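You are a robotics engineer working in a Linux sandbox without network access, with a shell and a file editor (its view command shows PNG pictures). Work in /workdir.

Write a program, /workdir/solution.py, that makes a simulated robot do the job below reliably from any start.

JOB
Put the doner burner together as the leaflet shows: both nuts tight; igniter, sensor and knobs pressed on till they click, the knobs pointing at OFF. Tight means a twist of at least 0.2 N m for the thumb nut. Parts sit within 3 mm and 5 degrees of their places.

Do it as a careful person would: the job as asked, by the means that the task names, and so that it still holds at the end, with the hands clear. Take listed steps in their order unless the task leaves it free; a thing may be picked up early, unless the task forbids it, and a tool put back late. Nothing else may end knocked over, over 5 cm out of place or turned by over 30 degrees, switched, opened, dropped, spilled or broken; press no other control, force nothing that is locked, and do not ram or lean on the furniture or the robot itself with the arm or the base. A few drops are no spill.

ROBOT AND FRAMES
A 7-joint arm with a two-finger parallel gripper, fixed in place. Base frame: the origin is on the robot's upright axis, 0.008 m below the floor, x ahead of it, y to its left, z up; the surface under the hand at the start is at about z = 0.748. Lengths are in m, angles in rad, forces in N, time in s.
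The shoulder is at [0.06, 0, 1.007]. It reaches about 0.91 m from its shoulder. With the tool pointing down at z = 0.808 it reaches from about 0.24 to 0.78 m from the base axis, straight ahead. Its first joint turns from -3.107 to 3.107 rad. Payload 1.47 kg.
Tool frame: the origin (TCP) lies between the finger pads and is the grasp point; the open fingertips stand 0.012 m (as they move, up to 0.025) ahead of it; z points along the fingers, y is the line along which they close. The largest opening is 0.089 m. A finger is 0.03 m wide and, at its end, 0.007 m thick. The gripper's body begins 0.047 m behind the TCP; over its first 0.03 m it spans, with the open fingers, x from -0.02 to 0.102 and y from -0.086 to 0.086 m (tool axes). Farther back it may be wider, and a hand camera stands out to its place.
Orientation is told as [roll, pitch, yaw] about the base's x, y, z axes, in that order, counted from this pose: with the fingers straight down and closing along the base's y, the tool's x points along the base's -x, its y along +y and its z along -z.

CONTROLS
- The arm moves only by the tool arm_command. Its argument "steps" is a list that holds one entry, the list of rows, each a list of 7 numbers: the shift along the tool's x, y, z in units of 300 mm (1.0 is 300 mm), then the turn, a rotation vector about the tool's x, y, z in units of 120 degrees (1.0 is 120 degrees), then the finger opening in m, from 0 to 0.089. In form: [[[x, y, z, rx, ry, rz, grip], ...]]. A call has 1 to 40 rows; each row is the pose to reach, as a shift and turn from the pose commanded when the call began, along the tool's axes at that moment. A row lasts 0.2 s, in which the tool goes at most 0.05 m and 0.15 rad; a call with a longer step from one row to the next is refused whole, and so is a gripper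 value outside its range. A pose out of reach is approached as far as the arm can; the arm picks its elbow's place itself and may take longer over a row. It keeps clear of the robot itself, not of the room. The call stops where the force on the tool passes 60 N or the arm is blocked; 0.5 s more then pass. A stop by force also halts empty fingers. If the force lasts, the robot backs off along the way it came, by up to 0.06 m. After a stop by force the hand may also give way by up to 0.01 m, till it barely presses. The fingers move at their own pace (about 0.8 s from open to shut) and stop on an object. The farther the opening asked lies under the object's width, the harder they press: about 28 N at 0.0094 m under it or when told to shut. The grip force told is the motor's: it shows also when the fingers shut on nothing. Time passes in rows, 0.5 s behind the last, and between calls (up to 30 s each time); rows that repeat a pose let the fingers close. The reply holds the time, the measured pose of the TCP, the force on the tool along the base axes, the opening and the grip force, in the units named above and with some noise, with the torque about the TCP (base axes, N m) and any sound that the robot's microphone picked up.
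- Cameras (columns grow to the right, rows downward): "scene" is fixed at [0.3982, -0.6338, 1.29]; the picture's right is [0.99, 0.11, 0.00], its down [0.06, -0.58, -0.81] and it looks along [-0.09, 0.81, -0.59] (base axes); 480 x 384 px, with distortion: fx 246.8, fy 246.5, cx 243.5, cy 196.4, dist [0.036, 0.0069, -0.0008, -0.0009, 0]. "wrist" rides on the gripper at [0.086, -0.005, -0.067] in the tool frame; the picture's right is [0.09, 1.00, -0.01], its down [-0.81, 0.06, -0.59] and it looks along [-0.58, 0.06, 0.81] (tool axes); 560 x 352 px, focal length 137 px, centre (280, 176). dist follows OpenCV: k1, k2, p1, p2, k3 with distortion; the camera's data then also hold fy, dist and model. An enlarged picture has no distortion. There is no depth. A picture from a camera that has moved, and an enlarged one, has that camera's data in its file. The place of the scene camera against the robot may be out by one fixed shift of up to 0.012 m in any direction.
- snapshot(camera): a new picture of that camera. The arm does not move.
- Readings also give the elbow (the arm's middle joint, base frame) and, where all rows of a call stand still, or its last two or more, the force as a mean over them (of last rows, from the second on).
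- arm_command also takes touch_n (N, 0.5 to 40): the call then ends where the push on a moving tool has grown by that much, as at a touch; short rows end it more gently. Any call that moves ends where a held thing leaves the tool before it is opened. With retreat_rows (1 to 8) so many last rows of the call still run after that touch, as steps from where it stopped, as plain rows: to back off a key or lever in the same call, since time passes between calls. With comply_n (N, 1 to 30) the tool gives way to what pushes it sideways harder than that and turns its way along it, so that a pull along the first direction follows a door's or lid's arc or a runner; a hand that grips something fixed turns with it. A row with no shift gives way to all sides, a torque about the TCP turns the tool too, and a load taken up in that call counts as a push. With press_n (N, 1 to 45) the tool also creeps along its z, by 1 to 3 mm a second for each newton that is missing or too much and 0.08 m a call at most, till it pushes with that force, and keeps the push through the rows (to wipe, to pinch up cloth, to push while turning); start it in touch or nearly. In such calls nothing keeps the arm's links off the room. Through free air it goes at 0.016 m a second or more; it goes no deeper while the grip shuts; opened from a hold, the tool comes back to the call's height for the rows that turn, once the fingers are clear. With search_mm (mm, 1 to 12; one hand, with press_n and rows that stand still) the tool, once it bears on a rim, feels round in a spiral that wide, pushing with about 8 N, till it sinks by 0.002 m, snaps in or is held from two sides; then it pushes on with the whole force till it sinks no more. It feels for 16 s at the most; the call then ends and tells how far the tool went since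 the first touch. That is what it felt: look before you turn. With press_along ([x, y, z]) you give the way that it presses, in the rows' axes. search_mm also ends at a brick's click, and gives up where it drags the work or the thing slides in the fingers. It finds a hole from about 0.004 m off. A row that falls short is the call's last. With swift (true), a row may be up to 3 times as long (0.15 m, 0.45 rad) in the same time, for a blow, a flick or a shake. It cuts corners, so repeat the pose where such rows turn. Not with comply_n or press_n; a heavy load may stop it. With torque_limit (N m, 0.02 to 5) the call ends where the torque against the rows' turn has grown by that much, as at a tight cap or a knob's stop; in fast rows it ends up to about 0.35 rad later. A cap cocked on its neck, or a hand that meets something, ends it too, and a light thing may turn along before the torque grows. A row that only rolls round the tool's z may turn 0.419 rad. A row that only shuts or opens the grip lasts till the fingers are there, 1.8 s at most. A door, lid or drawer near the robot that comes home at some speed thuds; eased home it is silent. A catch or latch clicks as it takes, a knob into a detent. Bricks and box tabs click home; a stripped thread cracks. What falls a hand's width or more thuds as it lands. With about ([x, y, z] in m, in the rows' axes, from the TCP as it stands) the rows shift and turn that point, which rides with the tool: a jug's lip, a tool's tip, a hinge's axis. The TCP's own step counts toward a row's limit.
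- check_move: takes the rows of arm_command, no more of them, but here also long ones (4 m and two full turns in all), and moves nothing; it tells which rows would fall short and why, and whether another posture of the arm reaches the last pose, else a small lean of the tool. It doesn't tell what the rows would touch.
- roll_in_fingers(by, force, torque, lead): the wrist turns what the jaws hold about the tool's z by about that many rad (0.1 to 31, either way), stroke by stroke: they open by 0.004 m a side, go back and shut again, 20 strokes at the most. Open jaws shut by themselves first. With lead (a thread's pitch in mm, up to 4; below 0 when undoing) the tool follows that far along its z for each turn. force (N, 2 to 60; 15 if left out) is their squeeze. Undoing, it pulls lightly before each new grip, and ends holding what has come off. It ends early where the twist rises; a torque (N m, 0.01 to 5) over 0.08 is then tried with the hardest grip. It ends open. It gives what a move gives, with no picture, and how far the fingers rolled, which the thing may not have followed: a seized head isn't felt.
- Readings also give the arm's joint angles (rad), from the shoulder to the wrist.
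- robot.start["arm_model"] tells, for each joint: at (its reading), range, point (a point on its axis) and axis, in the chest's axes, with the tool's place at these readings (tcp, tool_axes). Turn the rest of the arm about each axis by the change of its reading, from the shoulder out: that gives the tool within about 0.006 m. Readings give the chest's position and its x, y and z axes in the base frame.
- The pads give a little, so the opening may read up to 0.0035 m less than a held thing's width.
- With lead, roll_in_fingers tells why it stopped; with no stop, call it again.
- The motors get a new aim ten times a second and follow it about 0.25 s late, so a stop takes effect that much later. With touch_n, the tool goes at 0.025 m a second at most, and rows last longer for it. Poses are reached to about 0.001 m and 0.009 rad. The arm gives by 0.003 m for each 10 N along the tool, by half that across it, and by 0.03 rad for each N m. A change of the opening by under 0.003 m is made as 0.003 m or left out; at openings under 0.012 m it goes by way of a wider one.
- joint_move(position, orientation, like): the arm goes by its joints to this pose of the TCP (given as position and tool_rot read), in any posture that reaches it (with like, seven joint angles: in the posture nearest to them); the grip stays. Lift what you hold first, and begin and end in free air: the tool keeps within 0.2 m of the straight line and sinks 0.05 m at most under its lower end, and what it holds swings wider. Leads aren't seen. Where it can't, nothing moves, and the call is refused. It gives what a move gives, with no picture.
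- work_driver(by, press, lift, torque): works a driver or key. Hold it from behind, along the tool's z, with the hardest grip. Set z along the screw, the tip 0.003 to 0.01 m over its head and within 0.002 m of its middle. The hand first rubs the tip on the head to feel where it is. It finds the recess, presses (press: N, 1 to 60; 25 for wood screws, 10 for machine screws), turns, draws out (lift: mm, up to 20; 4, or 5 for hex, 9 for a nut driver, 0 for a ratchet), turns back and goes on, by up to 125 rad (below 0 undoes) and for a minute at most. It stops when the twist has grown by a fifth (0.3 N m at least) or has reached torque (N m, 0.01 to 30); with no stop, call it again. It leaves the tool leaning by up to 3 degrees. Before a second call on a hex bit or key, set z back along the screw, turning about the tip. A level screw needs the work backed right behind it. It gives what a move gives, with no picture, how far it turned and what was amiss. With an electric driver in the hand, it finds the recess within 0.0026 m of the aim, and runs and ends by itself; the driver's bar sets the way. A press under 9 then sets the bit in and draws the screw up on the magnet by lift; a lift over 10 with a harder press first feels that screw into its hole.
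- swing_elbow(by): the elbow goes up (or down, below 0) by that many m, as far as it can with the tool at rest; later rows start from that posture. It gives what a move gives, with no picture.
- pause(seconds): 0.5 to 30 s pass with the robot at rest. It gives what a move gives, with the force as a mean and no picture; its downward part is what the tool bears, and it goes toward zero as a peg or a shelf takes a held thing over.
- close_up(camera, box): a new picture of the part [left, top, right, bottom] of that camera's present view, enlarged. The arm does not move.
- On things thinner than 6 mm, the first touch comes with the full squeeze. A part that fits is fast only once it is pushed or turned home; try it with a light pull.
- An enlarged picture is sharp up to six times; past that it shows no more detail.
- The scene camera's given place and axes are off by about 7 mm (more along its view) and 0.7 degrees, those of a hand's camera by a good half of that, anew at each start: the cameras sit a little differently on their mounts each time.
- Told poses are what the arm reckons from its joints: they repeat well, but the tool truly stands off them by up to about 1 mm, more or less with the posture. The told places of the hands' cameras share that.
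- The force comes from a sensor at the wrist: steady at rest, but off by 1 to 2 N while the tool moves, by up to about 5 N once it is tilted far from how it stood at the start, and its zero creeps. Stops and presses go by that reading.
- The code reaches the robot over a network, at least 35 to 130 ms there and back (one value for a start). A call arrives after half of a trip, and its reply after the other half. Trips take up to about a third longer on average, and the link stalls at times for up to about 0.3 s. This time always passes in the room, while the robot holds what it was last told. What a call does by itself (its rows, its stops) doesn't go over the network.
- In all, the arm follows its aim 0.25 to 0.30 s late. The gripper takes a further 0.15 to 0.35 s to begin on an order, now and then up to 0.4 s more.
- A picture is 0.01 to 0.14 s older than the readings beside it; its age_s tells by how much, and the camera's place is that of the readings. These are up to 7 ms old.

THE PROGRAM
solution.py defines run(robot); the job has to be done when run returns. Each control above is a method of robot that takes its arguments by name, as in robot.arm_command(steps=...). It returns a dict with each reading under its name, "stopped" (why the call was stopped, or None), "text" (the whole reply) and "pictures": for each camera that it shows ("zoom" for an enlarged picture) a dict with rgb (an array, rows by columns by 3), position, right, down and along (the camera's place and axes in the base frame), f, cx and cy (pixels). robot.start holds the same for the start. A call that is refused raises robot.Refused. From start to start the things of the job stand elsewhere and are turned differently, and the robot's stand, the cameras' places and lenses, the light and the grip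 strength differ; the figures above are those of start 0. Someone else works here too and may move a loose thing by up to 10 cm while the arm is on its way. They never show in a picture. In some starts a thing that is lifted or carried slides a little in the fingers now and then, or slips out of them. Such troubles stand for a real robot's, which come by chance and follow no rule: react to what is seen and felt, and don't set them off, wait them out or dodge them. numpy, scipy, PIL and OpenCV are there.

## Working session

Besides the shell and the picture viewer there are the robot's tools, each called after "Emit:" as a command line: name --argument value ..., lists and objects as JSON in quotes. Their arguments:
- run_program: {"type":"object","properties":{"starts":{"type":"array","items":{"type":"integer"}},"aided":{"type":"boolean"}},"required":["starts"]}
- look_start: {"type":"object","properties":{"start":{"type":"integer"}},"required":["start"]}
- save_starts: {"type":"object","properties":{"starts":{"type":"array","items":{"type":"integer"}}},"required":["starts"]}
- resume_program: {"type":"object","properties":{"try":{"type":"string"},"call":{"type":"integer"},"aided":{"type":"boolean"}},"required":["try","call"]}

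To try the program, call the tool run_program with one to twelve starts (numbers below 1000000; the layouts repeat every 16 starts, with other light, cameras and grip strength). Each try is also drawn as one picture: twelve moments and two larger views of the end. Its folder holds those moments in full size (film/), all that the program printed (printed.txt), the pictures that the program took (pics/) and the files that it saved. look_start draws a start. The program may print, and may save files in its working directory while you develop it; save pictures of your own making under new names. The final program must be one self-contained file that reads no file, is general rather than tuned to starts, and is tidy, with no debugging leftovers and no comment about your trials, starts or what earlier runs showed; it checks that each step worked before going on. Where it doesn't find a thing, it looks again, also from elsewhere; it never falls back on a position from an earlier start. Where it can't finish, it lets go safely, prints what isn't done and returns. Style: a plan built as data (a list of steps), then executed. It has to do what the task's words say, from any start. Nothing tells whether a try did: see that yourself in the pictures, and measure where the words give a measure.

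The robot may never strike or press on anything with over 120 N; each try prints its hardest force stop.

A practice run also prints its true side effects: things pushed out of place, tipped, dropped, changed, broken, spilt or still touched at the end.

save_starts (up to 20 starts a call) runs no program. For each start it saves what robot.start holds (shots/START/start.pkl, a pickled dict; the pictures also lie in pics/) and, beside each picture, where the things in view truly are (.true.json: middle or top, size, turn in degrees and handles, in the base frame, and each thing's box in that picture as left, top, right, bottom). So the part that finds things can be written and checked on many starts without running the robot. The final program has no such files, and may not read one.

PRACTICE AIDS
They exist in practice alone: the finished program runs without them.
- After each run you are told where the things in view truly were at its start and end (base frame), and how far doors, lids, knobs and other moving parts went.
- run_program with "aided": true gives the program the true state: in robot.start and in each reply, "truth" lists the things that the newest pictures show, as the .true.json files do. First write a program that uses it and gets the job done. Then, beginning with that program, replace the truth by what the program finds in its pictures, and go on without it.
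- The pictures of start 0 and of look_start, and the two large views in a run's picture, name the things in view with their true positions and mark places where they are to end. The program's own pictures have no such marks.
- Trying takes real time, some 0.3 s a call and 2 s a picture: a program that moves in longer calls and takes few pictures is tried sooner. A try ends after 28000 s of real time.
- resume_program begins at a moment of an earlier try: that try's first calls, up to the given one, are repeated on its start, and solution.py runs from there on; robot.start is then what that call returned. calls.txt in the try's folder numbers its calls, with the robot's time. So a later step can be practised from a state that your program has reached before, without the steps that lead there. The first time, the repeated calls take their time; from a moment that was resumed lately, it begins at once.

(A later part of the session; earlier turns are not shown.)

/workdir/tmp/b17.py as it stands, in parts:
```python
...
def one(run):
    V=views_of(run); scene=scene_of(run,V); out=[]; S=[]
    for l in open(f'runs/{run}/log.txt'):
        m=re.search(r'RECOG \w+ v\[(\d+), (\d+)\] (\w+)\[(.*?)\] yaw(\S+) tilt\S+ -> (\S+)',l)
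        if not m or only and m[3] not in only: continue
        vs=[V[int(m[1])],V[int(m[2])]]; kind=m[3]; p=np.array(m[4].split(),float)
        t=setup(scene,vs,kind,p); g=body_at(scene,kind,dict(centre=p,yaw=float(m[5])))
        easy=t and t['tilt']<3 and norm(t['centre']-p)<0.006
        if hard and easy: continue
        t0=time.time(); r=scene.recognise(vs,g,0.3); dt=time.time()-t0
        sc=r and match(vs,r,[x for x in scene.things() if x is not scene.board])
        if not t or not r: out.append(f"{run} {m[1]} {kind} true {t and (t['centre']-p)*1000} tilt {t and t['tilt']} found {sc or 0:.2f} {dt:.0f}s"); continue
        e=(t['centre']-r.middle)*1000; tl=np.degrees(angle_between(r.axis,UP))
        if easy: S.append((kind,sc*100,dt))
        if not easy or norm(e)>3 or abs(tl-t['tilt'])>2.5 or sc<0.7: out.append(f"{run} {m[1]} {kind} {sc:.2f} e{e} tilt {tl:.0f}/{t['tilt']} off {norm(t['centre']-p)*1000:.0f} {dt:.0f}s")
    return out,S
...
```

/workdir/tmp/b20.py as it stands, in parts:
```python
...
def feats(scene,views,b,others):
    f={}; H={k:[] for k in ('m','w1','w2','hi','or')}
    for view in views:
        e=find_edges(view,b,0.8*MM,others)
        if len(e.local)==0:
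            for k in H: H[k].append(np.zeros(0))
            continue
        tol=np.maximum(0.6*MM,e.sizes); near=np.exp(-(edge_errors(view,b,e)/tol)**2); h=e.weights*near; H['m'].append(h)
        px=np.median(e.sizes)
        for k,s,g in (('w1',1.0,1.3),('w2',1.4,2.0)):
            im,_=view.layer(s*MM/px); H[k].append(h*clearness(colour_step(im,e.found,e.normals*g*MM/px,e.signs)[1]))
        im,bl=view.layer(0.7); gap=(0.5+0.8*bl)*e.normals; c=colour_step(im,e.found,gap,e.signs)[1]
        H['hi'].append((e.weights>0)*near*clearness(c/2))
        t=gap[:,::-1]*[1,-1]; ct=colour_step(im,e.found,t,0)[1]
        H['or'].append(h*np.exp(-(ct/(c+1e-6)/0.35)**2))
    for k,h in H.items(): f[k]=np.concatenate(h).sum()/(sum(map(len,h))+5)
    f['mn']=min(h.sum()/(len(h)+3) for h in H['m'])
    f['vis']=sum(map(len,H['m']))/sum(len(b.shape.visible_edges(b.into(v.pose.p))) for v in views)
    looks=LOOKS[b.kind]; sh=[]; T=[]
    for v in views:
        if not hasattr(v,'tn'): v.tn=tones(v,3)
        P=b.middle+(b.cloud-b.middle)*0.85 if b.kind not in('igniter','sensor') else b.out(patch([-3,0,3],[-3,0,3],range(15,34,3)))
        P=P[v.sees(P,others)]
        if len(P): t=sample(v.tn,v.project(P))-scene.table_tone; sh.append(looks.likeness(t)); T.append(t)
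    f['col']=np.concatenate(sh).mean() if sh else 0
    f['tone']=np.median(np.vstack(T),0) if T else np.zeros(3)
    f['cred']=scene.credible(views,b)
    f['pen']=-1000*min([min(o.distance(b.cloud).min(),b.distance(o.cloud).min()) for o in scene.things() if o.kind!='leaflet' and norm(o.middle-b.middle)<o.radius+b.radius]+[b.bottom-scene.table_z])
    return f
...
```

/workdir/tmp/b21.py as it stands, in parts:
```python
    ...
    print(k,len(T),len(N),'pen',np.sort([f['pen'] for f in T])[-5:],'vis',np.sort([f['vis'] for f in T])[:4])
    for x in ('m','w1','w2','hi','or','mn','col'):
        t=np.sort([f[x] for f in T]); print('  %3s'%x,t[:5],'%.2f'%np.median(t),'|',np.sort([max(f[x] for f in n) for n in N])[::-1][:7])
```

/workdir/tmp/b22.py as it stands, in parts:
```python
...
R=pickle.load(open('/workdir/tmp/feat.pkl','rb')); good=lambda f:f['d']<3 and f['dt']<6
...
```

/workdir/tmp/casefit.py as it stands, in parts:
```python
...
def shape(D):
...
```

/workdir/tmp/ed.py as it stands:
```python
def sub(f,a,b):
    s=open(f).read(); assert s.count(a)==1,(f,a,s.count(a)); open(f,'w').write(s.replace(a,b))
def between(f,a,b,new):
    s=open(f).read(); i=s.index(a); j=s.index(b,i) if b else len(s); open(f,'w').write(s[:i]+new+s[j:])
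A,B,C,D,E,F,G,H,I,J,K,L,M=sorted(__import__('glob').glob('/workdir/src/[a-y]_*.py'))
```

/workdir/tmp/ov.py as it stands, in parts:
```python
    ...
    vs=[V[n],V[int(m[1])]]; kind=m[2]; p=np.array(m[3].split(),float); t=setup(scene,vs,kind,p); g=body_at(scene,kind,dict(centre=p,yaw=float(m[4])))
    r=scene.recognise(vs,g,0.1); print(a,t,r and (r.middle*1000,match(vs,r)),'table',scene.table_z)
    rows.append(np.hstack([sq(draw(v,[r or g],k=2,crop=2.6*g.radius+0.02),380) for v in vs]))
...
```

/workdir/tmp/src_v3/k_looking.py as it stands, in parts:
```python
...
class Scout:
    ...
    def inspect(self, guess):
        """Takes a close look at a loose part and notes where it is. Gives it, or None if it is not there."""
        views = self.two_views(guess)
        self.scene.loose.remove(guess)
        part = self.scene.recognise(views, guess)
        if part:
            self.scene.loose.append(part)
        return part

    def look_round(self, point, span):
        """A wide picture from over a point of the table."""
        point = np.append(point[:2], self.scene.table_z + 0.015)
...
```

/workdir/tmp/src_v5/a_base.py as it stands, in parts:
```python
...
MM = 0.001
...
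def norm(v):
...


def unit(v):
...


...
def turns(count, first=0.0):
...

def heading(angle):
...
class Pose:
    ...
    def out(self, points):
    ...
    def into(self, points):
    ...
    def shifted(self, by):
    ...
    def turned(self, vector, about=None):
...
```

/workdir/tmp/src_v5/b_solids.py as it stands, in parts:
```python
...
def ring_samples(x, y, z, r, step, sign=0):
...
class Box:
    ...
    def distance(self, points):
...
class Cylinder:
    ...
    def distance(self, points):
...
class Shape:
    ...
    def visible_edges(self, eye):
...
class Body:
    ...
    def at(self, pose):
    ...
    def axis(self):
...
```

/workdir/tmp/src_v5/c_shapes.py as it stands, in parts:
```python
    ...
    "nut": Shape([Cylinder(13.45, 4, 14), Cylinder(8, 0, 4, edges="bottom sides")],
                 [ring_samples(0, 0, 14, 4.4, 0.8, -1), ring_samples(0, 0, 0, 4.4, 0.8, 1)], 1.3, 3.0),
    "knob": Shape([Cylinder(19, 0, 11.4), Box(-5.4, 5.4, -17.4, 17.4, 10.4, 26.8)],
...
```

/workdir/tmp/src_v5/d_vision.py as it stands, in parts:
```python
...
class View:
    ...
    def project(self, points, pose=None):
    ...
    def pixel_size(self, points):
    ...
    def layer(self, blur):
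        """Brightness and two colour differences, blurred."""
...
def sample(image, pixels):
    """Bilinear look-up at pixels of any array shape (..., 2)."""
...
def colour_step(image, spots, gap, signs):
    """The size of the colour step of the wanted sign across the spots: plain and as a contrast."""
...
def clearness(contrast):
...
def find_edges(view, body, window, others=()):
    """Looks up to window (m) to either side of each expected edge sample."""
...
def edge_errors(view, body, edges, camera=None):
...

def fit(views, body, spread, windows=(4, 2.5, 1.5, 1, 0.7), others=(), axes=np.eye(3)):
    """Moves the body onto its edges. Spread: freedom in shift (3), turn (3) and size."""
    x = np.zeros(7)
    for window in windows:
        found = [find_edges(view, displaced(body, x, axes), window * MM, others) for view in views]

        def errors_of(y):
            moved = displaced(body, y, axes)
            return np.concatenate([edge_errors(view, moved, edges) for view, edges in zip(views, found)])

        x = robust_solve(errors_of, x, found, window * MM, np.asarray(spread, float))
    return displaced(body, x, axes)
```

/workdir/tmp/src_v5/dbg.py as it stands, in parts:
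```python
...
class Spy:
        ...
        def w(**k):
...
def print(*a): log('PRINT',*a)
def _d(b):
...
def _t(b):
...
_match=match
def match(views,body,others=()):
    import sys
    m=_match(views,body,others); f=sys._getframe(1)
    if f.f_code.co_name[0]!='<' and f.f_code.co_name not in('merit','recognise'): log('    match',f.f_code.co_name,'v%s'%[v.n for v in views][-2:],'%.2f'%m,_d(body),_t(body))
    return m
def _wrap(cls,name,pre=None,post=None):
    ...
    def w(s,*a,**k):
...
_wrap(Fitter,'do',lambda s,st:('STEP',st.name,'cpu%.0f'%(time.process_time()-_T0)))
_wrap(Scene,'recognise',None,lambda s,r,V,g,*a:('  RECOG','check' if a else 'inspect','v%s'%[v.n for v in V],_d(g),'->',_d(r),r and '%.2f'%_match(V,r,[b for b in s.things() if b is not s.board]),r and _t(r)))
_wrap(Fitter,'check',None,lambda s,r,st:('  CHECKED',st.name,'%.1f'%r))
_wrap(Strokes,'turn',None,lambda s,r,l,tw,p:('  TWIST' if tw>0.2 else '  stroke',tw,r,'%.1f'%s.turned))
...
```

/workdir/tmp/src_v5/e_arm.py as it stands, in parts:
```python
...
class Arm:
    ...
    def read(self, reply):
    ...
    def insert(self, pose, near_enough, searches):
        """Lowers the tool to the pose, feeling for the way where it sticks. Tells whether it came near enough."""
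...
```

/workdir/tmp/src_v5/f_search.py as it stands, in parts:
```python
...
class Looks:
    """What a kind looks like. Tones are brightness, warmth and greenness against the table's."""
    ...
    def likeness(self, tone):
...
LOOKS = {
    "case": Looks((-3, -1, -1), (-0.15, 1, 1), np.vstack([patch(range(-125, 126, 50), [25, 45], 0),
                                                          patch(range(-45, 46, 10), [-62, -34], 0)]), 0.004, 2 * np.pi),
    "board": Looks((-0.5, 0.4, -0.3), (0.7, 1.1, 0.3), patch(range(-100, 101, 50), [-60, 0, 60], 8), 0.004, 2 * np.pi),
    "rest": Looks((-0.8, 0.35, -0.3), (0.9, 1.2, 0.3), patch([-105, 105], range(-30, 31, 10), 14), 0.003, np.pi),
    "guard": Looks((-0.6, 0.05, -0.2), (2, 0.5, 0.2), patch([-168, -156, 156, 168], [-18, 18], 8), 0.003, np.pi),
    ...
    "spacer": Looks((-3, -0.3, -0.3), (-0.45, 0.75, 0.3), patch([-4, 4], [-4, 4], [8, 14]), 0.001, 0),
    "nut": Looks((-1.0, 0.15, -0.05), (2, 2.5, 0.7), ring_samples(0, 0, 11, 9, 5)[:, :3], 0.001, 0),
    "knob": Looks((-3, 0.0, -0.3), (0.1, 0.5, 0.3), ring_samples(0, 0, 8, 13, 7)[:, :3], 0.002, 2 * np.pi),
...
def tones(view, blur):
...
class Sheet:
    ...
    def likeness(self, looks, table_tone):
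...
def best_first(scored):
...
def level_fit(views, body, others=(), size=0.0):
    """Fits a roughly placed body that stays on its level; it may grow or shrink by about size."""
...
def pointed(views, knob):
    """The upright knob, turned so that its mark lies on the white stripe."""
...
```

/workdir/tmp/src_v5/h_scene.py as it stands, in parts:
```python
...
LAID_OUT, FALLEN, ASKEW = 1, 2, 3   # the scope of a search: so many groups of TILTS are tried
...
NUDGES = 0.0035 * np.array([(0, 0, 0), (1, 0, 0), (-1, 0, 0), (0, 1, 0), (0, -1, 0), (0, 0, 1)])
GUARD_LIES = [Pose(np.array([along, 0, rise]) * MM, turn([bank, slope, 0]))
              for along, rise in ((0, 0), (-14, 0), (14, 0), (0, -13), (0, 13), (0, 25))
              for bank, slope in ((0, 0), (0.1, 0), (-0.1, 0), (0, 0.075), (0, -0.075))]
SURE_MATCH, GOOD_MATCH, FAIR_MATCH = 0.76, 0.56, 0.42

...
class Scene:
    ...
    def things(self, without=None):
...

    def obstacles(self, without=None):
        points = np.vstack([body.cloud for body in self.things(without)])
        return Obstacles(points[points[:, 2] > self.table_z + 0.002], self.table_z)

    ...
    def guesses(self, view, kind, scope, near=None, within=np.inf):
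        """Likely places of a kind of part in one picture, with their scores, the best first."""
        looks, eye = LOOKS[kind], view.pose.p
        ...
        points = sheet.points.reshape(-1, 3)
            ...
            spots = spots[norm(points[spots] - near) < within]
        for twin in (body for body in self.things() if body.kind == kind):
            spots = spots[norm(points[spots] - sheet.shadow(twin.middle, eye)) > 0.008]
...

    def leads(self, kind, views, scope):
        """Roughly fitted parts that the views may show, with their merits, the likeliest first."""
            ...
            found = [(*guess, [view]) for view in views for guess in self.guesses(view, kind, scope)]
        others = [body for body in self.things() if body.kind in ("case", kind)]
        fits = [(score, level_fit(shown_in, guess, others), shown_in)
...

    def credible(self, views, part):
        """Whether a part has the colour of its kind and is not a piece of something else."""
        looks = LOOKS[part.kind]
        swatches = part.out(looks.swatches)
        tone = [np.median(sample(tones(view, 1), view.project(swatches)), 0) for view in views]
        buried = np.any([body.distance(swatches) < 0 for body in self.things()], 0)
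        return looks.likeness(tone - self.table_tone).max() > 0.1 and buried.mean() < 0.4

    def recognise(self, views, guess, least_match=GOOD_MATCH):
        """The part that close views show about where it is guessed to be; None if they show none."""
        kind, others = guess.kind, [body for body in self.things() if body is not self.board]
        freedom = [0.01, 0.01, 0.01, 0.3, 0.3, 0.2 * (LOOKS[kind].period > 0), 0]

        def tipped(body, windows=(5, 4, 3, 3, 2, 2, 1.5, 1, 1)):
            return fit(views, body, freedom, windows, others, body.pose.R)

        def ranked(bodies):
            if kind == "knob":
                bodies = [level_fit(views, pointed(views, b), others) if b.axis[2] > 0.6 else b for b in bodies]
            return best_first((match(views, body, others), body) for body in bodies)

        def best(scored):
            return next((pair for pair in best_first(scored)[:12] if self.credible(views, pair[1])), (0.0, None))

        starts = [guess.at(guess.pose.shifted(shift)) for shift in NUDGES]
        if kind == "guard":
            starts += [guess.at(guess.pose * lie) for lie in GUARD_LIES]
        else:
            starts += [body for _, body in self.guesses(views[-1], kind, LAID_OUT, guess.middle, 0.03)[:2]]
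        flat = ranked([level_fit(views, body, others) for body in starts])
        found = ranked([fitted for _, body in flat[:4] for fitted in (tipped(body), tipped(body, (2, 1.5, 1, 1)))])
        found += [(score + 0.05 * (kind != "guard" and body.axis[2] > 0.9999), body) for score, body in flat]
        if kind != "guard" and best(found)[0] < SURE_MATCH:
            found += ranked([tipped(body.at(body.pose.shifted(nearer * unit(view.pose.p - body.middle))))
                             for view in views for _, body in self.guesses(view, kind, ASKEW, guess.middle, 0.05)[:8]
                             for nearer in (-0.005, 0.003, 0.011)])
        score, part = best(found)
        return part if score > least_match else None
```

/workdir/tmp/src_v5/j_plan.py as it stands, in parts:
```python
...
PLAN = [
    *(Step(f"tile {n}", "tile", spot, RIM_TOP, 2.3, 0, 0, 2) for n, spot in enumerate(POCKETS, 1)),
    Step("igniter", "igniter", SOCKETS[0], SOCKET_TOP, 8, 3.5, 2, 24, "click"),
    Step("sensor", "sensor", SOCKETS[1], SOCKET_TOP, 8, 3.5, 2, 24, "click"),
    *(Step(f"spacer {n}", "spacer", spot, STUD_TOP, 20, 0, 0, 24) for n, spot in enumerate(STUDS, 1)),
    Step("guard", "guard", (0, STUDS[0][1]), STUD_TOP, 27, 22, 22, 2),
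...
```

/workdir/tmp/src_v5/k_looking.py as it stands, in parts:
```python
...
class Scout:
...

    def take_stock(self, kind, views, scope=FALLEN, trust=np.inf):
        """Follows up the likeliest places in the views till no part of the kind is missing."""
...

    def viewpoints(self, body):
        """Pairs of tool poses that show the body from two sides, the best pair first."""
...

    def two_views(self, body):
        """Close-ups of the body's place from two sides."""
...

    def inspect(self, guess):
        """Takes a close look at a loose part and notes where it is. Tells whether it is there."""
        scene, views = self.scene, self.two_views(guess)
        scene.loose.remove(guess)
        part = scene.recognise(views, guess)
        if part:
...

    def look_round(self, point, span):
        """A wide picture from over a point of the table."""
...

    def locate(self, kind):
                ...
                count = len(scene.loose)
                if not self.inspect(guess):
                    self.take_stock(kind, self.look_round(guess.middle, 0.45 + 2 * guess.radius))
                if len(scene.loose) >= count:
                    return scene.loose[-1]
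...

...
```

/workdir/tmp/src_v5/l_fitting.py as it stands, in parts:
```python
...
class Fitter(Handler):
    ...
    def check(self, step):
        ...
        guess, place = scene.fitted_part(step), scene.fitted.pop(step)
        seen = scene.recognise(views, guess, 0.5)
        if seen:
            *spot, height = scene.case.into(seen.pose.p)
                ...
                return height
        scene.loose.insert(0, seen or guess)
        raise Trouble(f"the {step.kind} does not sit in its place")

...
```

View /workdir/tmp/o.png

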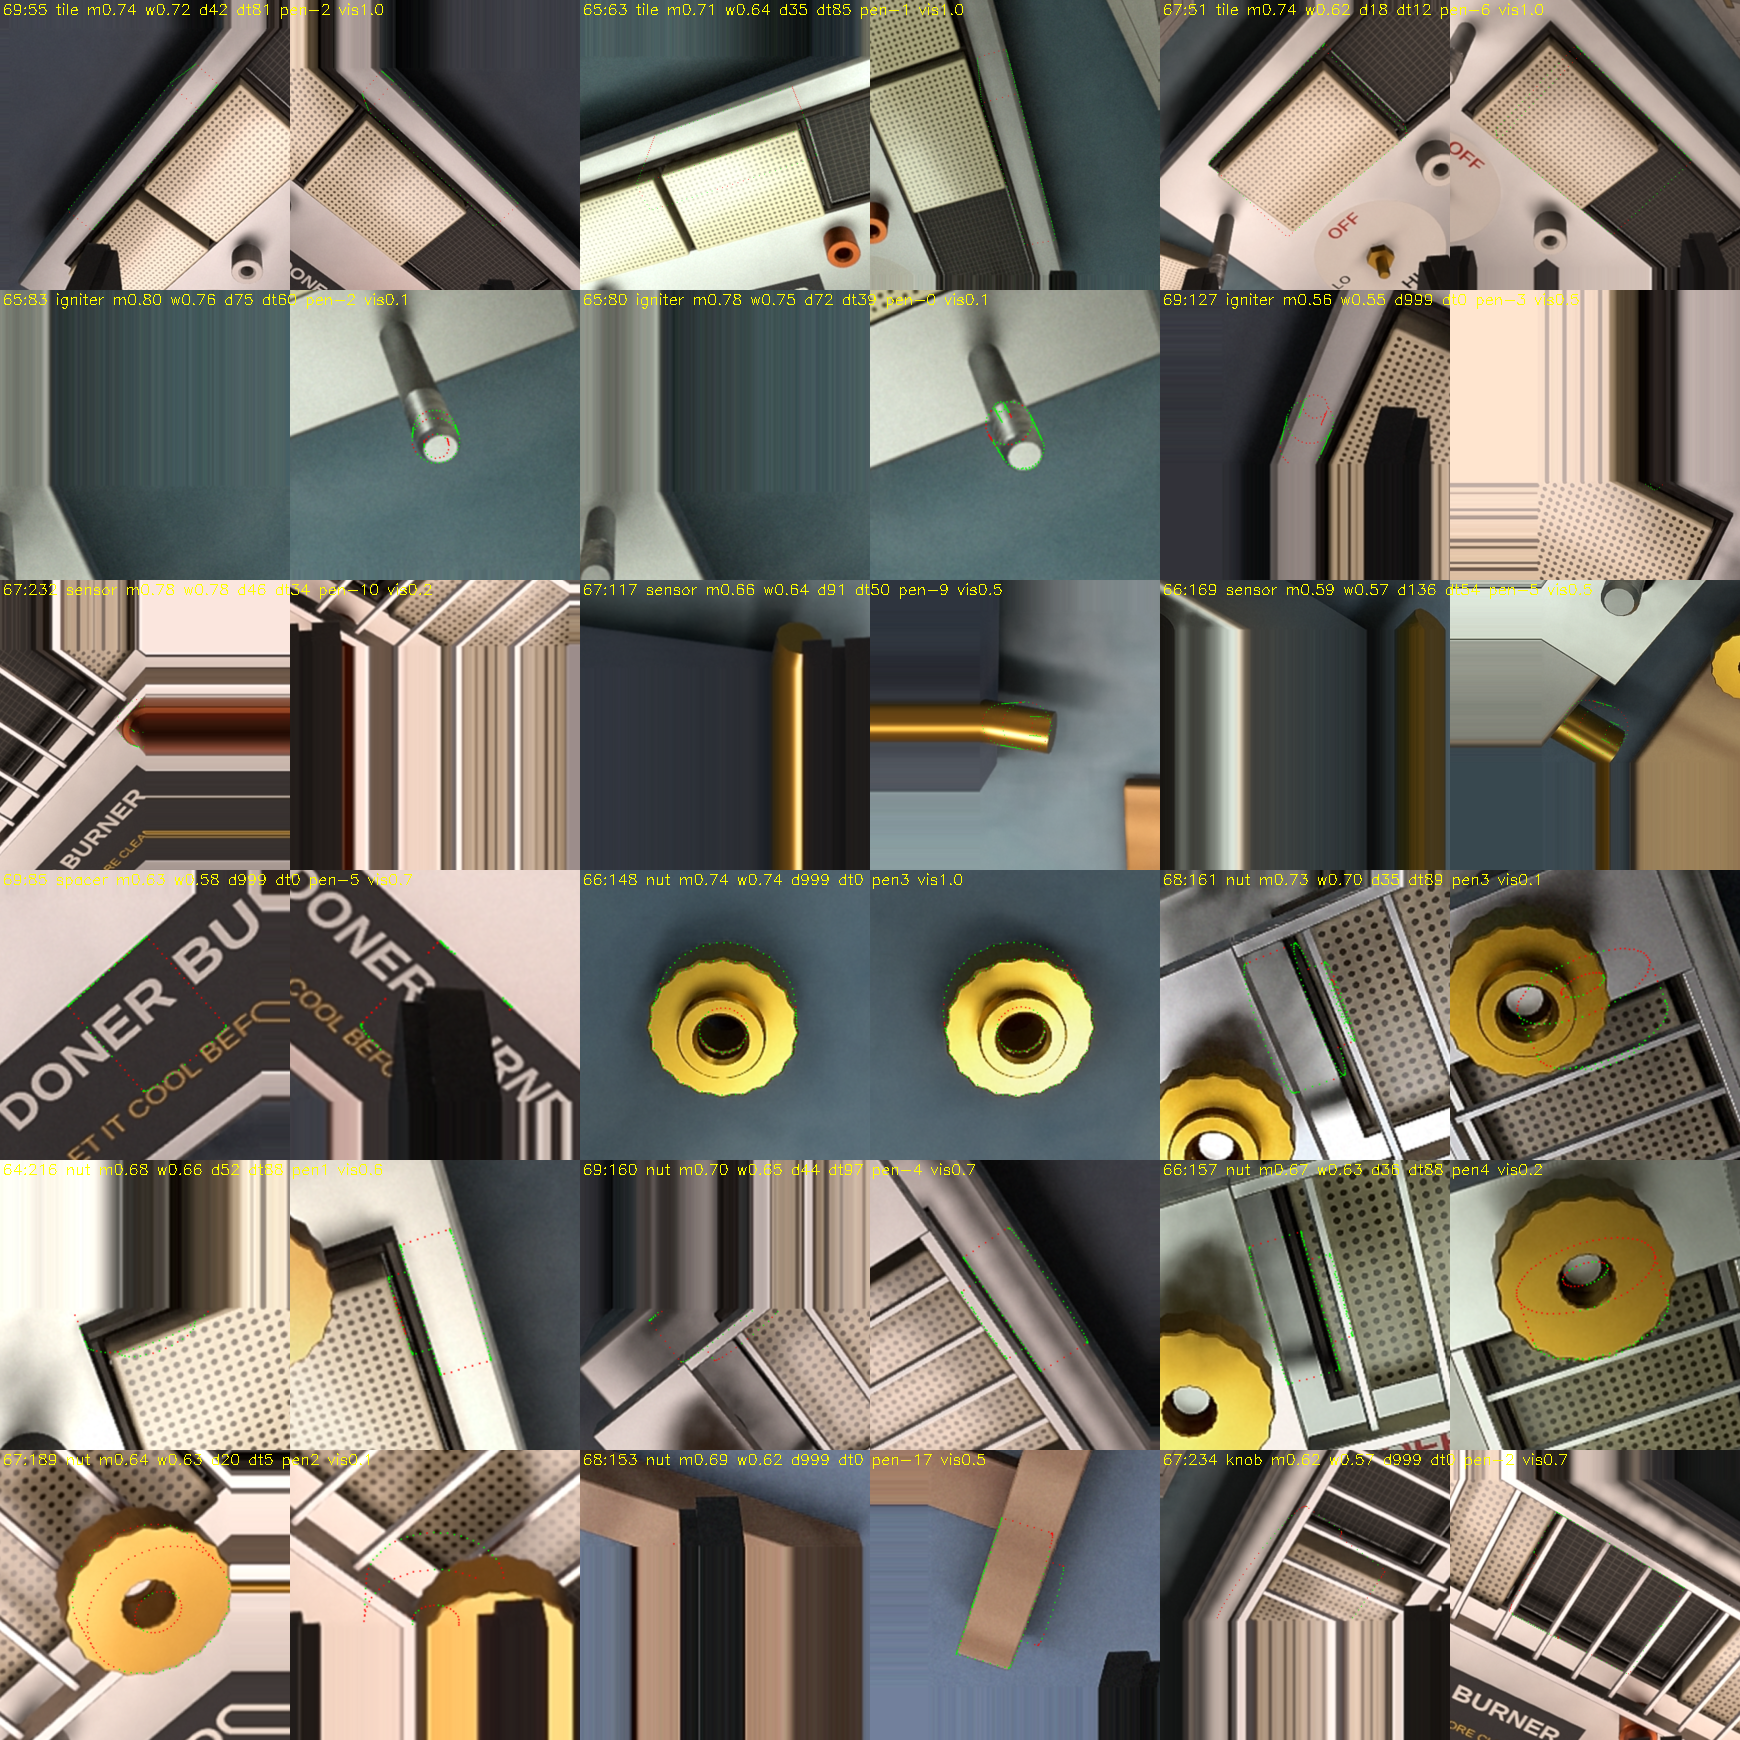

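```bash
cd /workdir && python3 - <<'EOF'
exec(open('/workdir/tmp/ed.py').read())
sub(C,"ring_samples(0, 0, 0, 4.4, 0.8, 1)","ring_samples(0, 0, 0, 5.3, 0.8, 1)")
f='tmp/b20.py'
sub(f,"    f={}; H=","    NN=[]; f={}; H=")
sub(f,"        px=np.median(e.sizes)\n","        px=np.median(e.sizes); NN.append(e.normals@view.pose.R[:2,:2].T)\n")
sub(f,"    looks=LOOKS[b.kind]; sh","""    h=np.concatenate(H['w1']); f['dir']=0
    if len(h):
        n=unit(np.vstack(NN)); w=(n@heading(np.arange(8)*np.pi/8)[:,:2].T)**2; f['dir']=(h@w/(w.sum(0)+3)).min()
    f['dv']=f['dir']*min(1,f['vis']/0.6)**0.5
    looks=LOOKS[b.kind]; sh""")
sub(f,"    f['cred']=","    sw=b.out(looks.swatches); f['sw']=[np.median(sample(v.tn,v.project(sw)),0)-scene.table_tone for v in views]\n    f['cred']=")
sub('tmp/b21.py',"('m','w1','w2','hi','or','mn','col')","('m','w1','dir','dv')")
sub('tmp/b21.py',"    for x in","    print('  tone',np.percentile([f['tone'] for f in T],[0,10,90,100],0).T.round(2).tolist(),'\\n  sw',np.percentile([np.max(f['sw'],0) for f in T],[0,10,90,100],0).T.round(2).tolist())\n    for x in")
EOF
python3 tmp/b20.py runs/025_start* && python3 tmp/b21.py; sed -i "s/'w1'/'dv'/g; s/<0.62/<0.55/" tmp/b22.py; python3 tmp/b22.py pos 0
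```

```text
348
tile 63 47 pen [3.4  3.56 3.67 3.73 3.85] vis [0.66 0.67 0.67 0.67]
  tone [[0.02, 0.23, 0.58, 0.86], [0.26, 0.3, 0.54, 0.58], [-0.03, -0.02, 0.07, 0.08]] 
  sw [[0.0, 0.27, 0.75, 1.06], [0.27, 0.31, 0.55, 0.59], [-0.03, -0.01, 0.07, 0.09]]
    m [0.77 0.79 0.8  0.82 0.82] 0.89 | [0.77 0.74 0.74 0.74 0.72 0.71 0.71]
   w1 [0.76 0.76 0.76 0.77 0.78] 0.86 | [0.72 0.64 0.62 0.62 0.59 0.58 0.58]
  dir [0.62 0.67 0.68 0.69 0.71] 0.83 | [0.52 0.5  0.49 0.47 0.45 0.45 0.42]
   dv [0.62 0.67 0.68 0.69 0.71] 0.83 | [0.52 0.5  0.49 0.47 0.45 0.45 0.42]
igniter 13 21 pen [5.15 5.9  6.15 6.38 6.41] vis [0.91 0.92 0.92 0.92]
  tone [[-0.24, -0.22, 0.2, 0.51], [0.25, 0.28, 0.47, 0.5], [-0.07, -0.05, 0.03, 0.03]] 
  sw [[-0.22, -0.17, 0.23, 0.5], [0.25, 0.29, 0.47, 0.51], [-0.07, -0.05, 0.03, 0.04]]
    m [0.73 0.73 0.75 0.76 0.77] 0.80 | [0.8  0.78 0.69 0.64 0.64 0.64 0.61]
   w1 [0.64 0.65 0.67 0.7  0.71] 0.75 | [0.76 0.75 0.55 0.54 0.49 0.49 0.48]
  dir [0.58 0.62 0.63 0.64 0.67] 0.67 | [0.63 0.62 0.46 0.38 0.37 0.36 0.34]
   dv [0.58 0.62 0.63 0.64 0.67] 0.67 | [0.46 0.38 0.37 0.36 0.34 0.32 0.31]
sensor 19 30 pen [1.07 5.27 5.57 6.   6.07] vis [0.49 0.53 0.78 0.82]
  tone [[-0.99, -0.89, -0.26, 0.04], [0.91, 0.94, 1.44, 1.54], [-0.22, -0.19, 0.01, 0.04]] 
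  sw [[-0.83, -0.77, 0.03, 0.35], [0.92, 0.96, 1.53, 1.62], [-0.22, -0.19, 0.02, 0.04]]
    m [0.62 0.74 0.74 0.75 0.81] 0.84 | [0.78 0.66 0.59 0.56 0.56 0.56 0.54]
   w1 [0.59 0.71 0.72 0.73 0.77] 0.82 | [0.78 0.64 0.57 0.55 0.52 0.51 0.51]
  dir [0.57 0.67 0.68 0.71 0.71] 0.75 | [0.62 0.47 0.46 0.46 0.44 0.43 0.42]
   dv [0.52 0.64 0.67 0.71 0.71] 0.75 | [0.46 0.45 0.44 0.43 0.42 0.42 0.41]
spacer 38 26 pen [6.81 6.89 7.28 7.39 7.8 ] vis [0.4  0.49 0.56 0.57]
  tone [[-1.66, -1.32, -0.85, -0.69], [0.1, 0.18, 0.35, 0.47], [-0.06, -0.05, 0.02, 0.02]] 
  sw [[-1.49, -1.44, -0.83, -0.67], [0.11, 0.2, 0.38, 0.53], [-0.07, -0.06, 0.02, 0.03]]
    m [0.7  0.81 0.82 0.83 0.84] 0.93 | [0.63 0.58 0.56 0.51 0.48 0.46 0.45]
   w1 [0.7  0.74 0.77 0.78 0.8 ] 0.88 | [0.58 0.52 0.51 0.49 0.43 0.42 0.41]
  dir [0.61 0.66 0.67 0.7  0.74] 0.86 | [0.46 0.42 0.38 0.35 0.34 0.33 0.33]
   dv [0.55 0.61 0.64 0.7  0.73] 0.85 | [0.46 0.42 0.38 0.35 0.34 0.33 0.33]
nut 37 37 pen [3.46 3.62 3.78 3.96 3.99] vis [0.64 0.65 0.68 0.87]
  tone [[-0.97, -0.4, 0.52, 0.71], [0.58, 0.77, 1.57, 1.64], [0.11, 0.13, 0.34, 0.49]] 
  sw [[-0.91, -0.03, 0.87, 1.0], [0.74, 0.88, 1.71, 1.8], [0.13, 0.16, 0.44, 0.53]]
    m [0.72 0.73 0.76 0.78 0.78] 0.85 | [0.81 0.8  0.73 0.71 0.7  0.69 0.69]
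   w1 [0.66 0.68 0.7  0.74 0.75] 0.84 | [0.75 0.7  0.65 0.65 0.63 0.63 0.62]
  dir [0.59 0.65 0.68 0.71 0.72] 0.82 | [0.74 0.58 0.48 0.47 0.46 0.45 0.44]
   dv [0.59 0.65 0.68 0.71 0.72] 0.82 | [0.74 0.54 0.46 0.45 0.44 0.42 0.42]
knob 45 41 pen [4.16 5.04 5.2  5.27 6.29] vis [0.51 0.69 0.75 0.78]
  tone [[-1.03, -0.9, -0.41, -0.33], [0.16, 0.2, 0.3, 0.33], [-0.08, -0.07, 0.01, 0.02]] 
  sw [[-0.92, -0.85, -0.3, -0.21], [0.17, 0.22, 0.31, 0.4], [-0.08, -0.07, 0.01, 0.02]]
    m [0.66 0.67 0.68 0.72 0.73] 0.91 | [0.65 0.63 0.62 0.62 0.61 0.59 0.58]
   w1 [0.51 0.52 0.6  0.62 0.66] 0.87 | [0.57 0.51 0.5  0.49 0.48 0.46 0.45]
  dir [0.47 0.5  0.53 0.56 0.61] 0.84 | [0.46 0.46 0.46 0.42 0.41 0.41 0.39]
   dv [0.47 0.5  0.53 0.56 0.61] 0.83 | [0.46 0.46 0.45 0.42 0.41 0.41 0.37]
8
```

View /workdir/tmp/o.png

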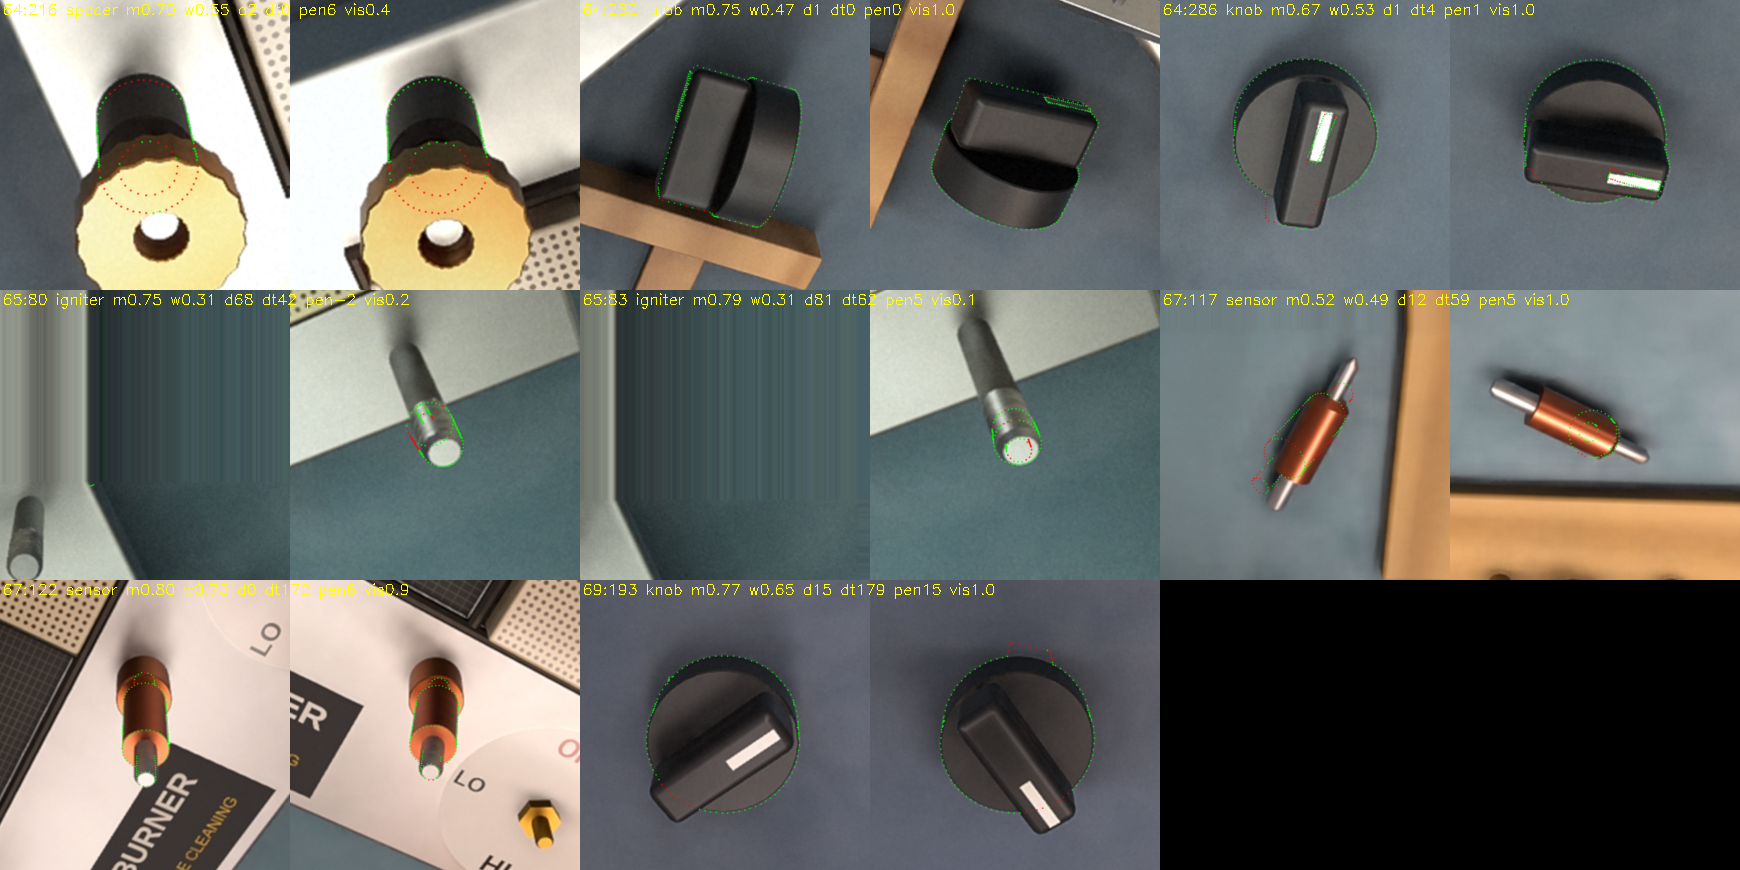

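```bash
cd /workdir && python3 - <<'EOF'
exec(open('/workdir/tmp/ed.py').read())
between(D,"def match(views","def fit(views",'''def confirmed_edges(view, body, others):
    """The body's edges, weighted by how well the view shows them just where they should be."""
    edges = find_edges(view, body, 0.8 * MM, others)
    edges.weights *= np.exp(-(edge_errors(view, body, edges) / np.maximum(0.6 * MM, edges.sizes)) ** 2)
    return edges


def match(views, body, others=()):
    """The share of the body's expected edges that the views show."""
    hits = np.concatenate([confirmed_edges(view, body, others).weights for view in views])
    return hits.sum() / (len(hits) + 5)


def evidence(views, body, others):
    """A stricter match: that of the weakest direction of edges, not counting fine texture, less if much is hidden."""
    hits, ways = [], []
    for view in views:
        edges = confirmed_edges(view, body, others)
        mm = MM / view.pixel_size(body.middle)
        _, broad = colour_step(view.layer(mm)[0], edges.found, 1.3 * mm * edges.normals, edges.signs)
        hits.append(edges.weights * (body.shape.dark or clearness(broad)))
        ways.append(unit(edges.normals @ view.pose.R[:2, :2].T))
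    hits, shares = np.concatenate(hits), (np.vstack(ways) @ heading(turns(16))[:, :2].T) ** 2
    in_sight = len(hits) / sum(len(body.shape.visible_edges(body.into(view.pose.p))) for view in views)
    return (hits @ shares / (shares.sum(0) + 3)).min() * np.sqrt(min(in_sight / 0.6, 1))


''')
sub(F,'"nut": Looks((-1.0, 0.15, -0.05)','"nut": Looks((-1.0, 0.15, -0.05)')
sub(H,"SURE_MATCH, GOOD_MATCH, FAIR_MATCH = 0.76, 0.56, 0.42","PLAIN, SURE, LIKELY, FAIR = 0.72, 0.62, 0.5, 0.42    # grades of evidence")
sub(L,"FAIR_MATCH","FAIR")
between(H,"    def credible(",None,'''    def credible(self, views, part):
        """Whether a part has the colour of its kind and does not stick in something else."""
        looks = LOOKS[part.kind]
        swatches = part.out(looks.swatches)
        tone = [np.median(sample(tones(view, 1), view.project(swatches)), 0) for view in views]
        buried = np.any([body.distance(swatches) < 0 for body in self.things()], 0)
        gap = min([part.bottom - self.table_z] + [twin.distance(part.cloud).min() for twin in self.all_of(part.kind)])
        return looks.likeness(tone - self.table_tone).max() > 0.1 and buried.mean() < 0.4 and gap > -0.004

    def recognise(self, views, guess):
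        """The likeliest part that close views show about where it is guessed to be, with the evidence for it."""
        kind, others = guess.kind, [body for body in self.things() if body is not self.board]
        freedom = [0.01, 0.01, 0.01, 0.3, 0.3, 0.2 * (LOOKS[kind].period > 0), 0]

        def tipped(body, windows=(5, 4, 3, 3, 2, 2, 1.5, 1, 1)):
            return fit(views, body, freedom, windows, others, body.pose.R)

        def ranked(bodies):
            if kind == "knob":
                bodies = [level_fit(views, pointed(views, b), others) if b.axis[2] > 0.6 else b for b in bodies]
            return best_first((evidence(views, body, others), body) for body in bodies)

        def best(scored):
            return next((pair for pair in best_first(scored)[:20] if self.credible(views, pair[1])), (0.0, guess))

        starts = [guess.at(guess.pose.shifted(shift)) for shift in NUDGES]
        if kind == "guard":
            starts += [guess.at(guess.pose * lie) for lie in GUARD_LIES]
        else:
            starts += [body for _, body in self.guesses(views[-1], kind, LAID_OUT, guess.middle, 0.03)[:2]]
        flat = ranked([level_fit(views, body, others) for body in starts])
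        found = ranked([fitted for _, body in flat[:4] for fitted in (tipped(body), tipped(body, (2, 1.5, 1, 1)))])
        found += [(score + 0.05 * (kind != "guard" and body.axis[2] > 0.9999), body) for score, body in flat]
        for scope, count in (FALLEN, 4), (ASKEW, 8):
            if kind != "guard" and best(found)[0] < PLAIN:
                found += ranked([tipped(body.at(body.pose.shifted(nearer * unit(view.pose.p - body.middle))))
                                 for view in views
                                 for _, body in self.guesses(view, kind, scope, guess.middle, 0.04 + guess.radius)[:count]
                                 for nearer in (-0.005, 0.003, 0.011)])
        _, part = best(found)
        if kind in ("igniter", "sensor", "nut") and part.axis[2] < 0.9:
            found += ranked([tipped(part.at(part.pose.turned(angle * part.pose.R[:, 0], part.middle)), (2, 1.5, 1, 0.7))
                             for angle in (0, np.pi)])
        return best(found)
''')
sub(H,'''    def obstacles(self''','''    def all_of(self, kind):
        return [body for body in self.things() if body.kind == kind]

    def obstacles(self''')
sub(H,"for twin in (body for body in self.things() if body.kind == kind):","for twin in self.all_of(kind):")
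sub(H,'''[body for body in self.things() if body.kind in ("case", kind)]''',"[self.case, *self.all_of(kind)]")
between(K,"    def take_stock(","    def viewpoints(",'''    def take_stock(self, kind, views, scope=FALLEN, trust=np.inf, doubtful=()):
        """Follows up the likeliest places in the views till no part of the kind is missing."""
        scene, doubtful = self.scene, list(doubtful)

        def wanted(part, tried=()):
            known = scene.all_of(kind)
            return len(known) < sum(step.kind == kind for step in PLAN) and all(
                norm((part.middle - body.middle)[:2]) > min(0.9 * part.radius, 0.03) for body in [*known, *tried])

        tried = []
        for merit, guess in scene.leads(kind, views, scope):
            if wanted(guess, tried) and len(tried) < 6:
                grade, part = self.inspect(guess) if merit < trust else (PLAIN, guess)
                if grade > SURE:
                    scene.loose.append(part)
                else:
                    tried.append(guess)
                    doubtful.append((grade, part))
        for grade, part in best_first(doubtful):
            if grade > LIKELY and wanted(part):
                scene.loose.append(part)

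''')
between(K,"    def inspect(","    def look_round(",'''    def inspect(self, guess):
        """Takes a close look at a place. Gives the evidence for a part there, and that part."""
        return self.scene.recognise(self.two_views(guess), guess)

''')
sub(K,'''                if not self.inspect(guess):
                    self.take_stock(kind, self.look_round(guess.middle, 0.45 + 2 * guess.radius))
''','''                views = self.two_views(guess)
                scene.loose.remove(guess)
                grade, part = scene.recognise(views, guess)
                if grade > SURE:
                    scene.loose.append(part)
                else:
                    views = self.look_round(guess.middle, 0.45 + 2 * guess.radius)
                    self.take_stock(kind, views, doubtful=[(grade, part)])
''')
sub(K,"grade, part = self.inspect(guess) if","grade, part = scene.recognise(self.two_views(guess), guess) if")
between(K,"    def inspect(","    def look_round(","")
sub(L,'''        seen = scene.recognise(views, guess, 0.5)
        if seen:''','''        grade, seen = scene.recognise(views, guess)
        if grade > FAIR:''')
sub(L,"scene.loose.insert(0, seen or guess)","scene.loose.insert(0, seen if grade > LIKELY else guess)")
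f='src/dbg.py'
between(f,"_wrap(Scene,'recognise'","_wrap(Fitter,'check'","""_wrap(Scene,'recognise',None,lambda s,r,V,g:('  RECOG',{'check':'check'}.get(__import__('sys')._getframe(2).f_code.co_name,'inspect'),'v%s'%[v.n for v in V],_d(g),'->',_d(r[1]),'%.2f'%r[0],_t(r[1])))
""")
f='tmp/b17.py'
sub(f,"r=scene.recognise(vs,g,0.3)","sc,r=scene.recognise(vs,g)")
sub(f,"        sc=r and match(vs,r,[x for x in scene.things() if x is not scene.board])\n","")
sub(f,"if not t or not r:","if not t or sc<0.3:")
sub(f,"or sc<0.7:","or sc<0.64:")
sub(f,"if not easy or norm(e)>3 or abs(tl-t['tilt'])>2.5","if norm(e)>3 or min(abs(tl-x) for x in [t['tilt']]+[180-t['tilt']]*(kind in('tile','spacer')))>2.5+2*(not easy)")
sub('tmp/ov.py',"r=scene.recognise(vs,g,0.1);","sc,r=scene.recognise(vs,g); print(sc);")
EOF
time python3 tmp/b17.py runs/025_start* runs/024_start* > tmp/b17.out 2>&1; cut -c1-130 tmp/b17.out
```

```text
Still running in the background as job /tmp/bash_jobs.1000/194975bdee8f (pid 7415).
```

```bash
cd /workdir && sed 's/_start//; s/true None tilt None/-/' tmp/b17.out | awk '!/found 0\.[0-3]/' | cut -c3-100 | paste - - | column -t -s$'\t'; grep -c "found 0\.[0-3]" tmp/b17.out; grep "found 0\.[0-3]" tmp/b17.out | grep -v None
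```

```text
28
025_start64 137 guard true [-81.   11.5   8.9] tilt 46 found 0.16 4s
025_start65 133 guard true [-72.4 -12.5 -35.7] tilt 3 found 0.12 4s
025_start67 82 tile true [-40.9  66.3  -9.6] tilt 0 found 0.28 13s
025_start67 170 guard true [-18.    1.7  10.7] tilt 3 found 0.19 4s
025_start69 115 spacer true [-53.4 -37.5   5.8] tilt 90 found 0.00 1s
025_start69 133 guard true [-20.4  -0.1   0.1] tilt 0 found 0.11 4s
024_start49 62 tile true [-69.3  43.6   1.7] tilt 0 found 0.29 3sbash: column: command not found
```

```bash
cd /workdir && sed 's/_start/:/; s/true None tilt None/-/' tmp/b17.out | awk '!/found 0\.[0-3]/' | cut -c2-100 | tr -s ' ' | paste - -
```

```text
25:64 279 knob 0.47 e[-30.7 -15.8 -54.6] tilt 73/90 off 75 27s	25:65 37 igniter 0.58 e[-0.2 0.6 0.6] tilt 0/0 off 1 12s
25:65 77 igniter 0.57 e[-0.1 0.5 0.6] tilt 0/0 off 1 14s	25:65 80 igniter 0.60 e[-0.5 -0.3 0.6] tilt 90/90 off 18 25s
25:65 83 igniter 0.59 e[-0.3 -0.1 0.6] tilt 89/90 off 3 28s	25:65 85 igniter 0.59 e[-0.3 -0.2 0.9] tilt 90/90 off 1 26s
25:65 87 igniter 0.61 e[-0.6 -0.2 0.3] tilt 89/90 off 1 26s	25:65 89 igniter 0.59 e[-0.5 -0. 0.5] tilt 89/90 off 1 26s
25:65 91 igniter 0.59 e[-0.2 -0. 1.4] tilt 90/90 off 1 26s	25:65 136 guard 0.59 e[-0.3 0.5 -0.5] tilt 2/3 off 6 4s
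25:65 141 guard 0.58 e[0.9 0.1 0.3] tilt 0/0 off 0 4s	25:65 147 nut 0.55 e[-106.9 -17.1 -16.4] tilt 70/6 off 80 8s
25:65 157 nut - found 0.47 9s	25:65 159 nut - found 0.57 9s
25:65 161 nut - found 0.52 9s	25:65 163 nut - found 0.48 9s
25:65 165 nut - found 0.46 9s	25:65 167 nut - found 0.51 9s
25:65 182 knob 0.59 e[1.7 0.3 2.1] tilt 133/129 off 18 15s	25:66 31 igniter 0.63 e[-0.1 0.4 -1.8] tilt 0/0 off 0 7s
25:66 81 igniter 0.62 e[-0.5 0.6 -2.1] tilt 0/0 off 0 7s	25:66 93 sensor 0.52 e[ 0.3 0.7 -0.8] tilt 88/90 off 66 11s
25:66 106 spacer 0.32 e[-91.1 -84.6 4.9] tilt 94/180 off 72 4s	25:66 134 guard - found 0.79 3s
25:66 139 guard 0.63 e[-0.1 0. -1. ] tilt 0/180 off 1 4s	25:66 148 nut - found 0.73 0s
25:66 192 knob 0.44 e[-7. 10.8 -7.3] tilt 132/129 off 77 14s	25:67 29 guard 0.62 e[ 0.2 -0. 0.3] tilt 6/6 off 1 4s
25:67 122 sensor 0.76 e[ 0.3 -0.1 -0.2] tilt 4/176 off 1 1s	25:67 126 sensor 0.77 e[-0.2 0.7 -0.3] tilt 0/179 off 1 1s
25:67 130 sensor 0.78 e[-0.2 1. -0.3] tilt 0/178 off 1 1s	25:67 134 sensor 0.77 e[-0.2 0.5 -0.3] tilt 0/179 off 1 1s
25:67 138 sensor 0.78 e[-0.1 0.5 -0.3] tilt 0/180 off 1 1s	25:67 173 guard 0.64 e[-0.4 -0.3 -0.1] tilt 3/3 off 1 4s
25:67 178 guard 0.58 e[-0.2 0.8 0.2] tilt 0/0 off 1 4s	25:67 187 nut 0.43 e[ -9.1 -64.5 8.4] tilt 68/0 off 60 21s
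25:67 211 knob 0.38 e[1.7 1.5 3.4] tilt 89/0 off 58 22s	25:67 230 knob - found 0.47 40s
25:67 232 knob - found 0.49 39s	25:67 234 knob - found 0.57 34s
25:67 236 knob - found 0.54 37s	25:67 238 knob - found 0.52 37s
25:68 35 igniter 0.63 e[-0. 0.5 0.3] tilt 0/0 off 2 14s	25:68 123 spacer 0.54 e[-94.1 -65.8 -21. ] tilt 93/90 off 84 5s
25:68 125 spacer - found 0.47 4s	25:68 147 guard 0.59 e[-0.5 0.5 0.9] tilt 0/0 off 1 4s
25:68 156 nut 0.74 e[0.2 0.4 4.9] tilt 1/180 off 3 1s	25:68 168 nut 0.58 e[-0.4 0.2 1.2] tilt 91/90 off 4 6s
25:69 37 igniter 0.62 e[-0.4 -0.1 -1.5] tilt 0/0 off 1 13s	25:69 77 igniter 0.59 e[-0.1 -0.1 -1.5] tilt 0/0 off 2 13s
25:69 80 igniter 0.59 e[-0.8 -0.5 -1. ] tilt 0/0 off 1 13s	25:69 141 guard 0.61 e[-0.1 -0.4 0. ] tilt 0/0 off 0 4s
25:69 147 nut 0.72 e[-0.1 -1. 4.2] tilt 2/180 off 43 2s	25:69 151 nut 0.62 e[ 0.6 -0.1 0.3] tilt 87/90 off 3 7s
25:69 177 knob 0.48 e[-6.5 1.5 0.8] tilt 166/129 off 56 14s	25:69 196 knob 0.63 e[-0.8 -0. -0.7] tilt 129/129 off 10 19s
24:12 29 guard 0.60 e[ 0.1 -0.9 -0.6] tilt 4/4 off 1 4s	24:12 119 guard 0.56 e[-0.2 0.5 -2.1] tilt 0/0 off 1 4s
24:14 110 guard 0.61 e[ 0. 1.8 -0.5] tilt 0/0 off 1 4s	24:15 35 igniter 0.62 e[ 0.5 -0.2 -0.6] tilt 1/0 off 2 13s
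24:15 69 igniter 0.62 e[ 0.6 -0.1 -0.6] tilt 0/0 off 1 12s	24:49 35 tile 0.70 e[ 3.7 -1.4 1.7] tilt 0/0 off 3 6s
24:49 71 tile 0.70 e[0.4 1.9 1.6] tilt 3/0 off 5 6s	24:50 37 igniter 0.64 e[ 0.7 -0.6 0.8] tilt 0/0 off 3 13s
24:52 122 guard 0.60 e[ 0.4 -0.5 1.5] tilt 0/0 off 2 4s	24:53 115 guard 0.61 e[1.5 0.4 1.7] tilt 0/0 off 2 4s
24:55 29 guard 0.60 e[ 0.8 -0.5 0.9] tilt 0/0 off 3 4s	24:55 133 guard 0.55 e[ 1.1 -1.3 1. ] tilt 0/0 off 1 4s
24:56 29 tile 0.70 e[-0.2 -0.4 -3. ] tilt 2/0 off 2 6s	24:56 35 igniter 0.63 e[-0. 0.9 -0.3] tilt 0/0 off 2 5s
24:56 65 tile 0.67 e[-0.5 -0.8 -3. ] tilt 0/0 off 3 6s	24:56 70 tile 0.70 e[-0.6 -1.4 -5.4] tilt 4/0 off 1 16s
24:56 73 igniter 0.64 e[ 0.2 1.2 -0.3] tilt 0/0 off 1 6s	nob 81 [75.4 1.2] [90.4 1.4] [96.6 1.8]
ensor 52 [66.2 0.6] [82.4 0.7] [92.2 13.9]	gniter 56 [56.9 0.6] [70.6 5.6] [88. 20.7]
ile 179 [66.2 0.5] [85.1 0.6] [96.4 16.3]	pacer 69 [75.9 0.5] [92.5 0.6] [99. 0.7]
ut 73 [78.2 0.6] [85.3 0.6] [91.3 0.8]	uard 28 [55.4 3.7] [67.1 4. ] [85.7 4.4]
```

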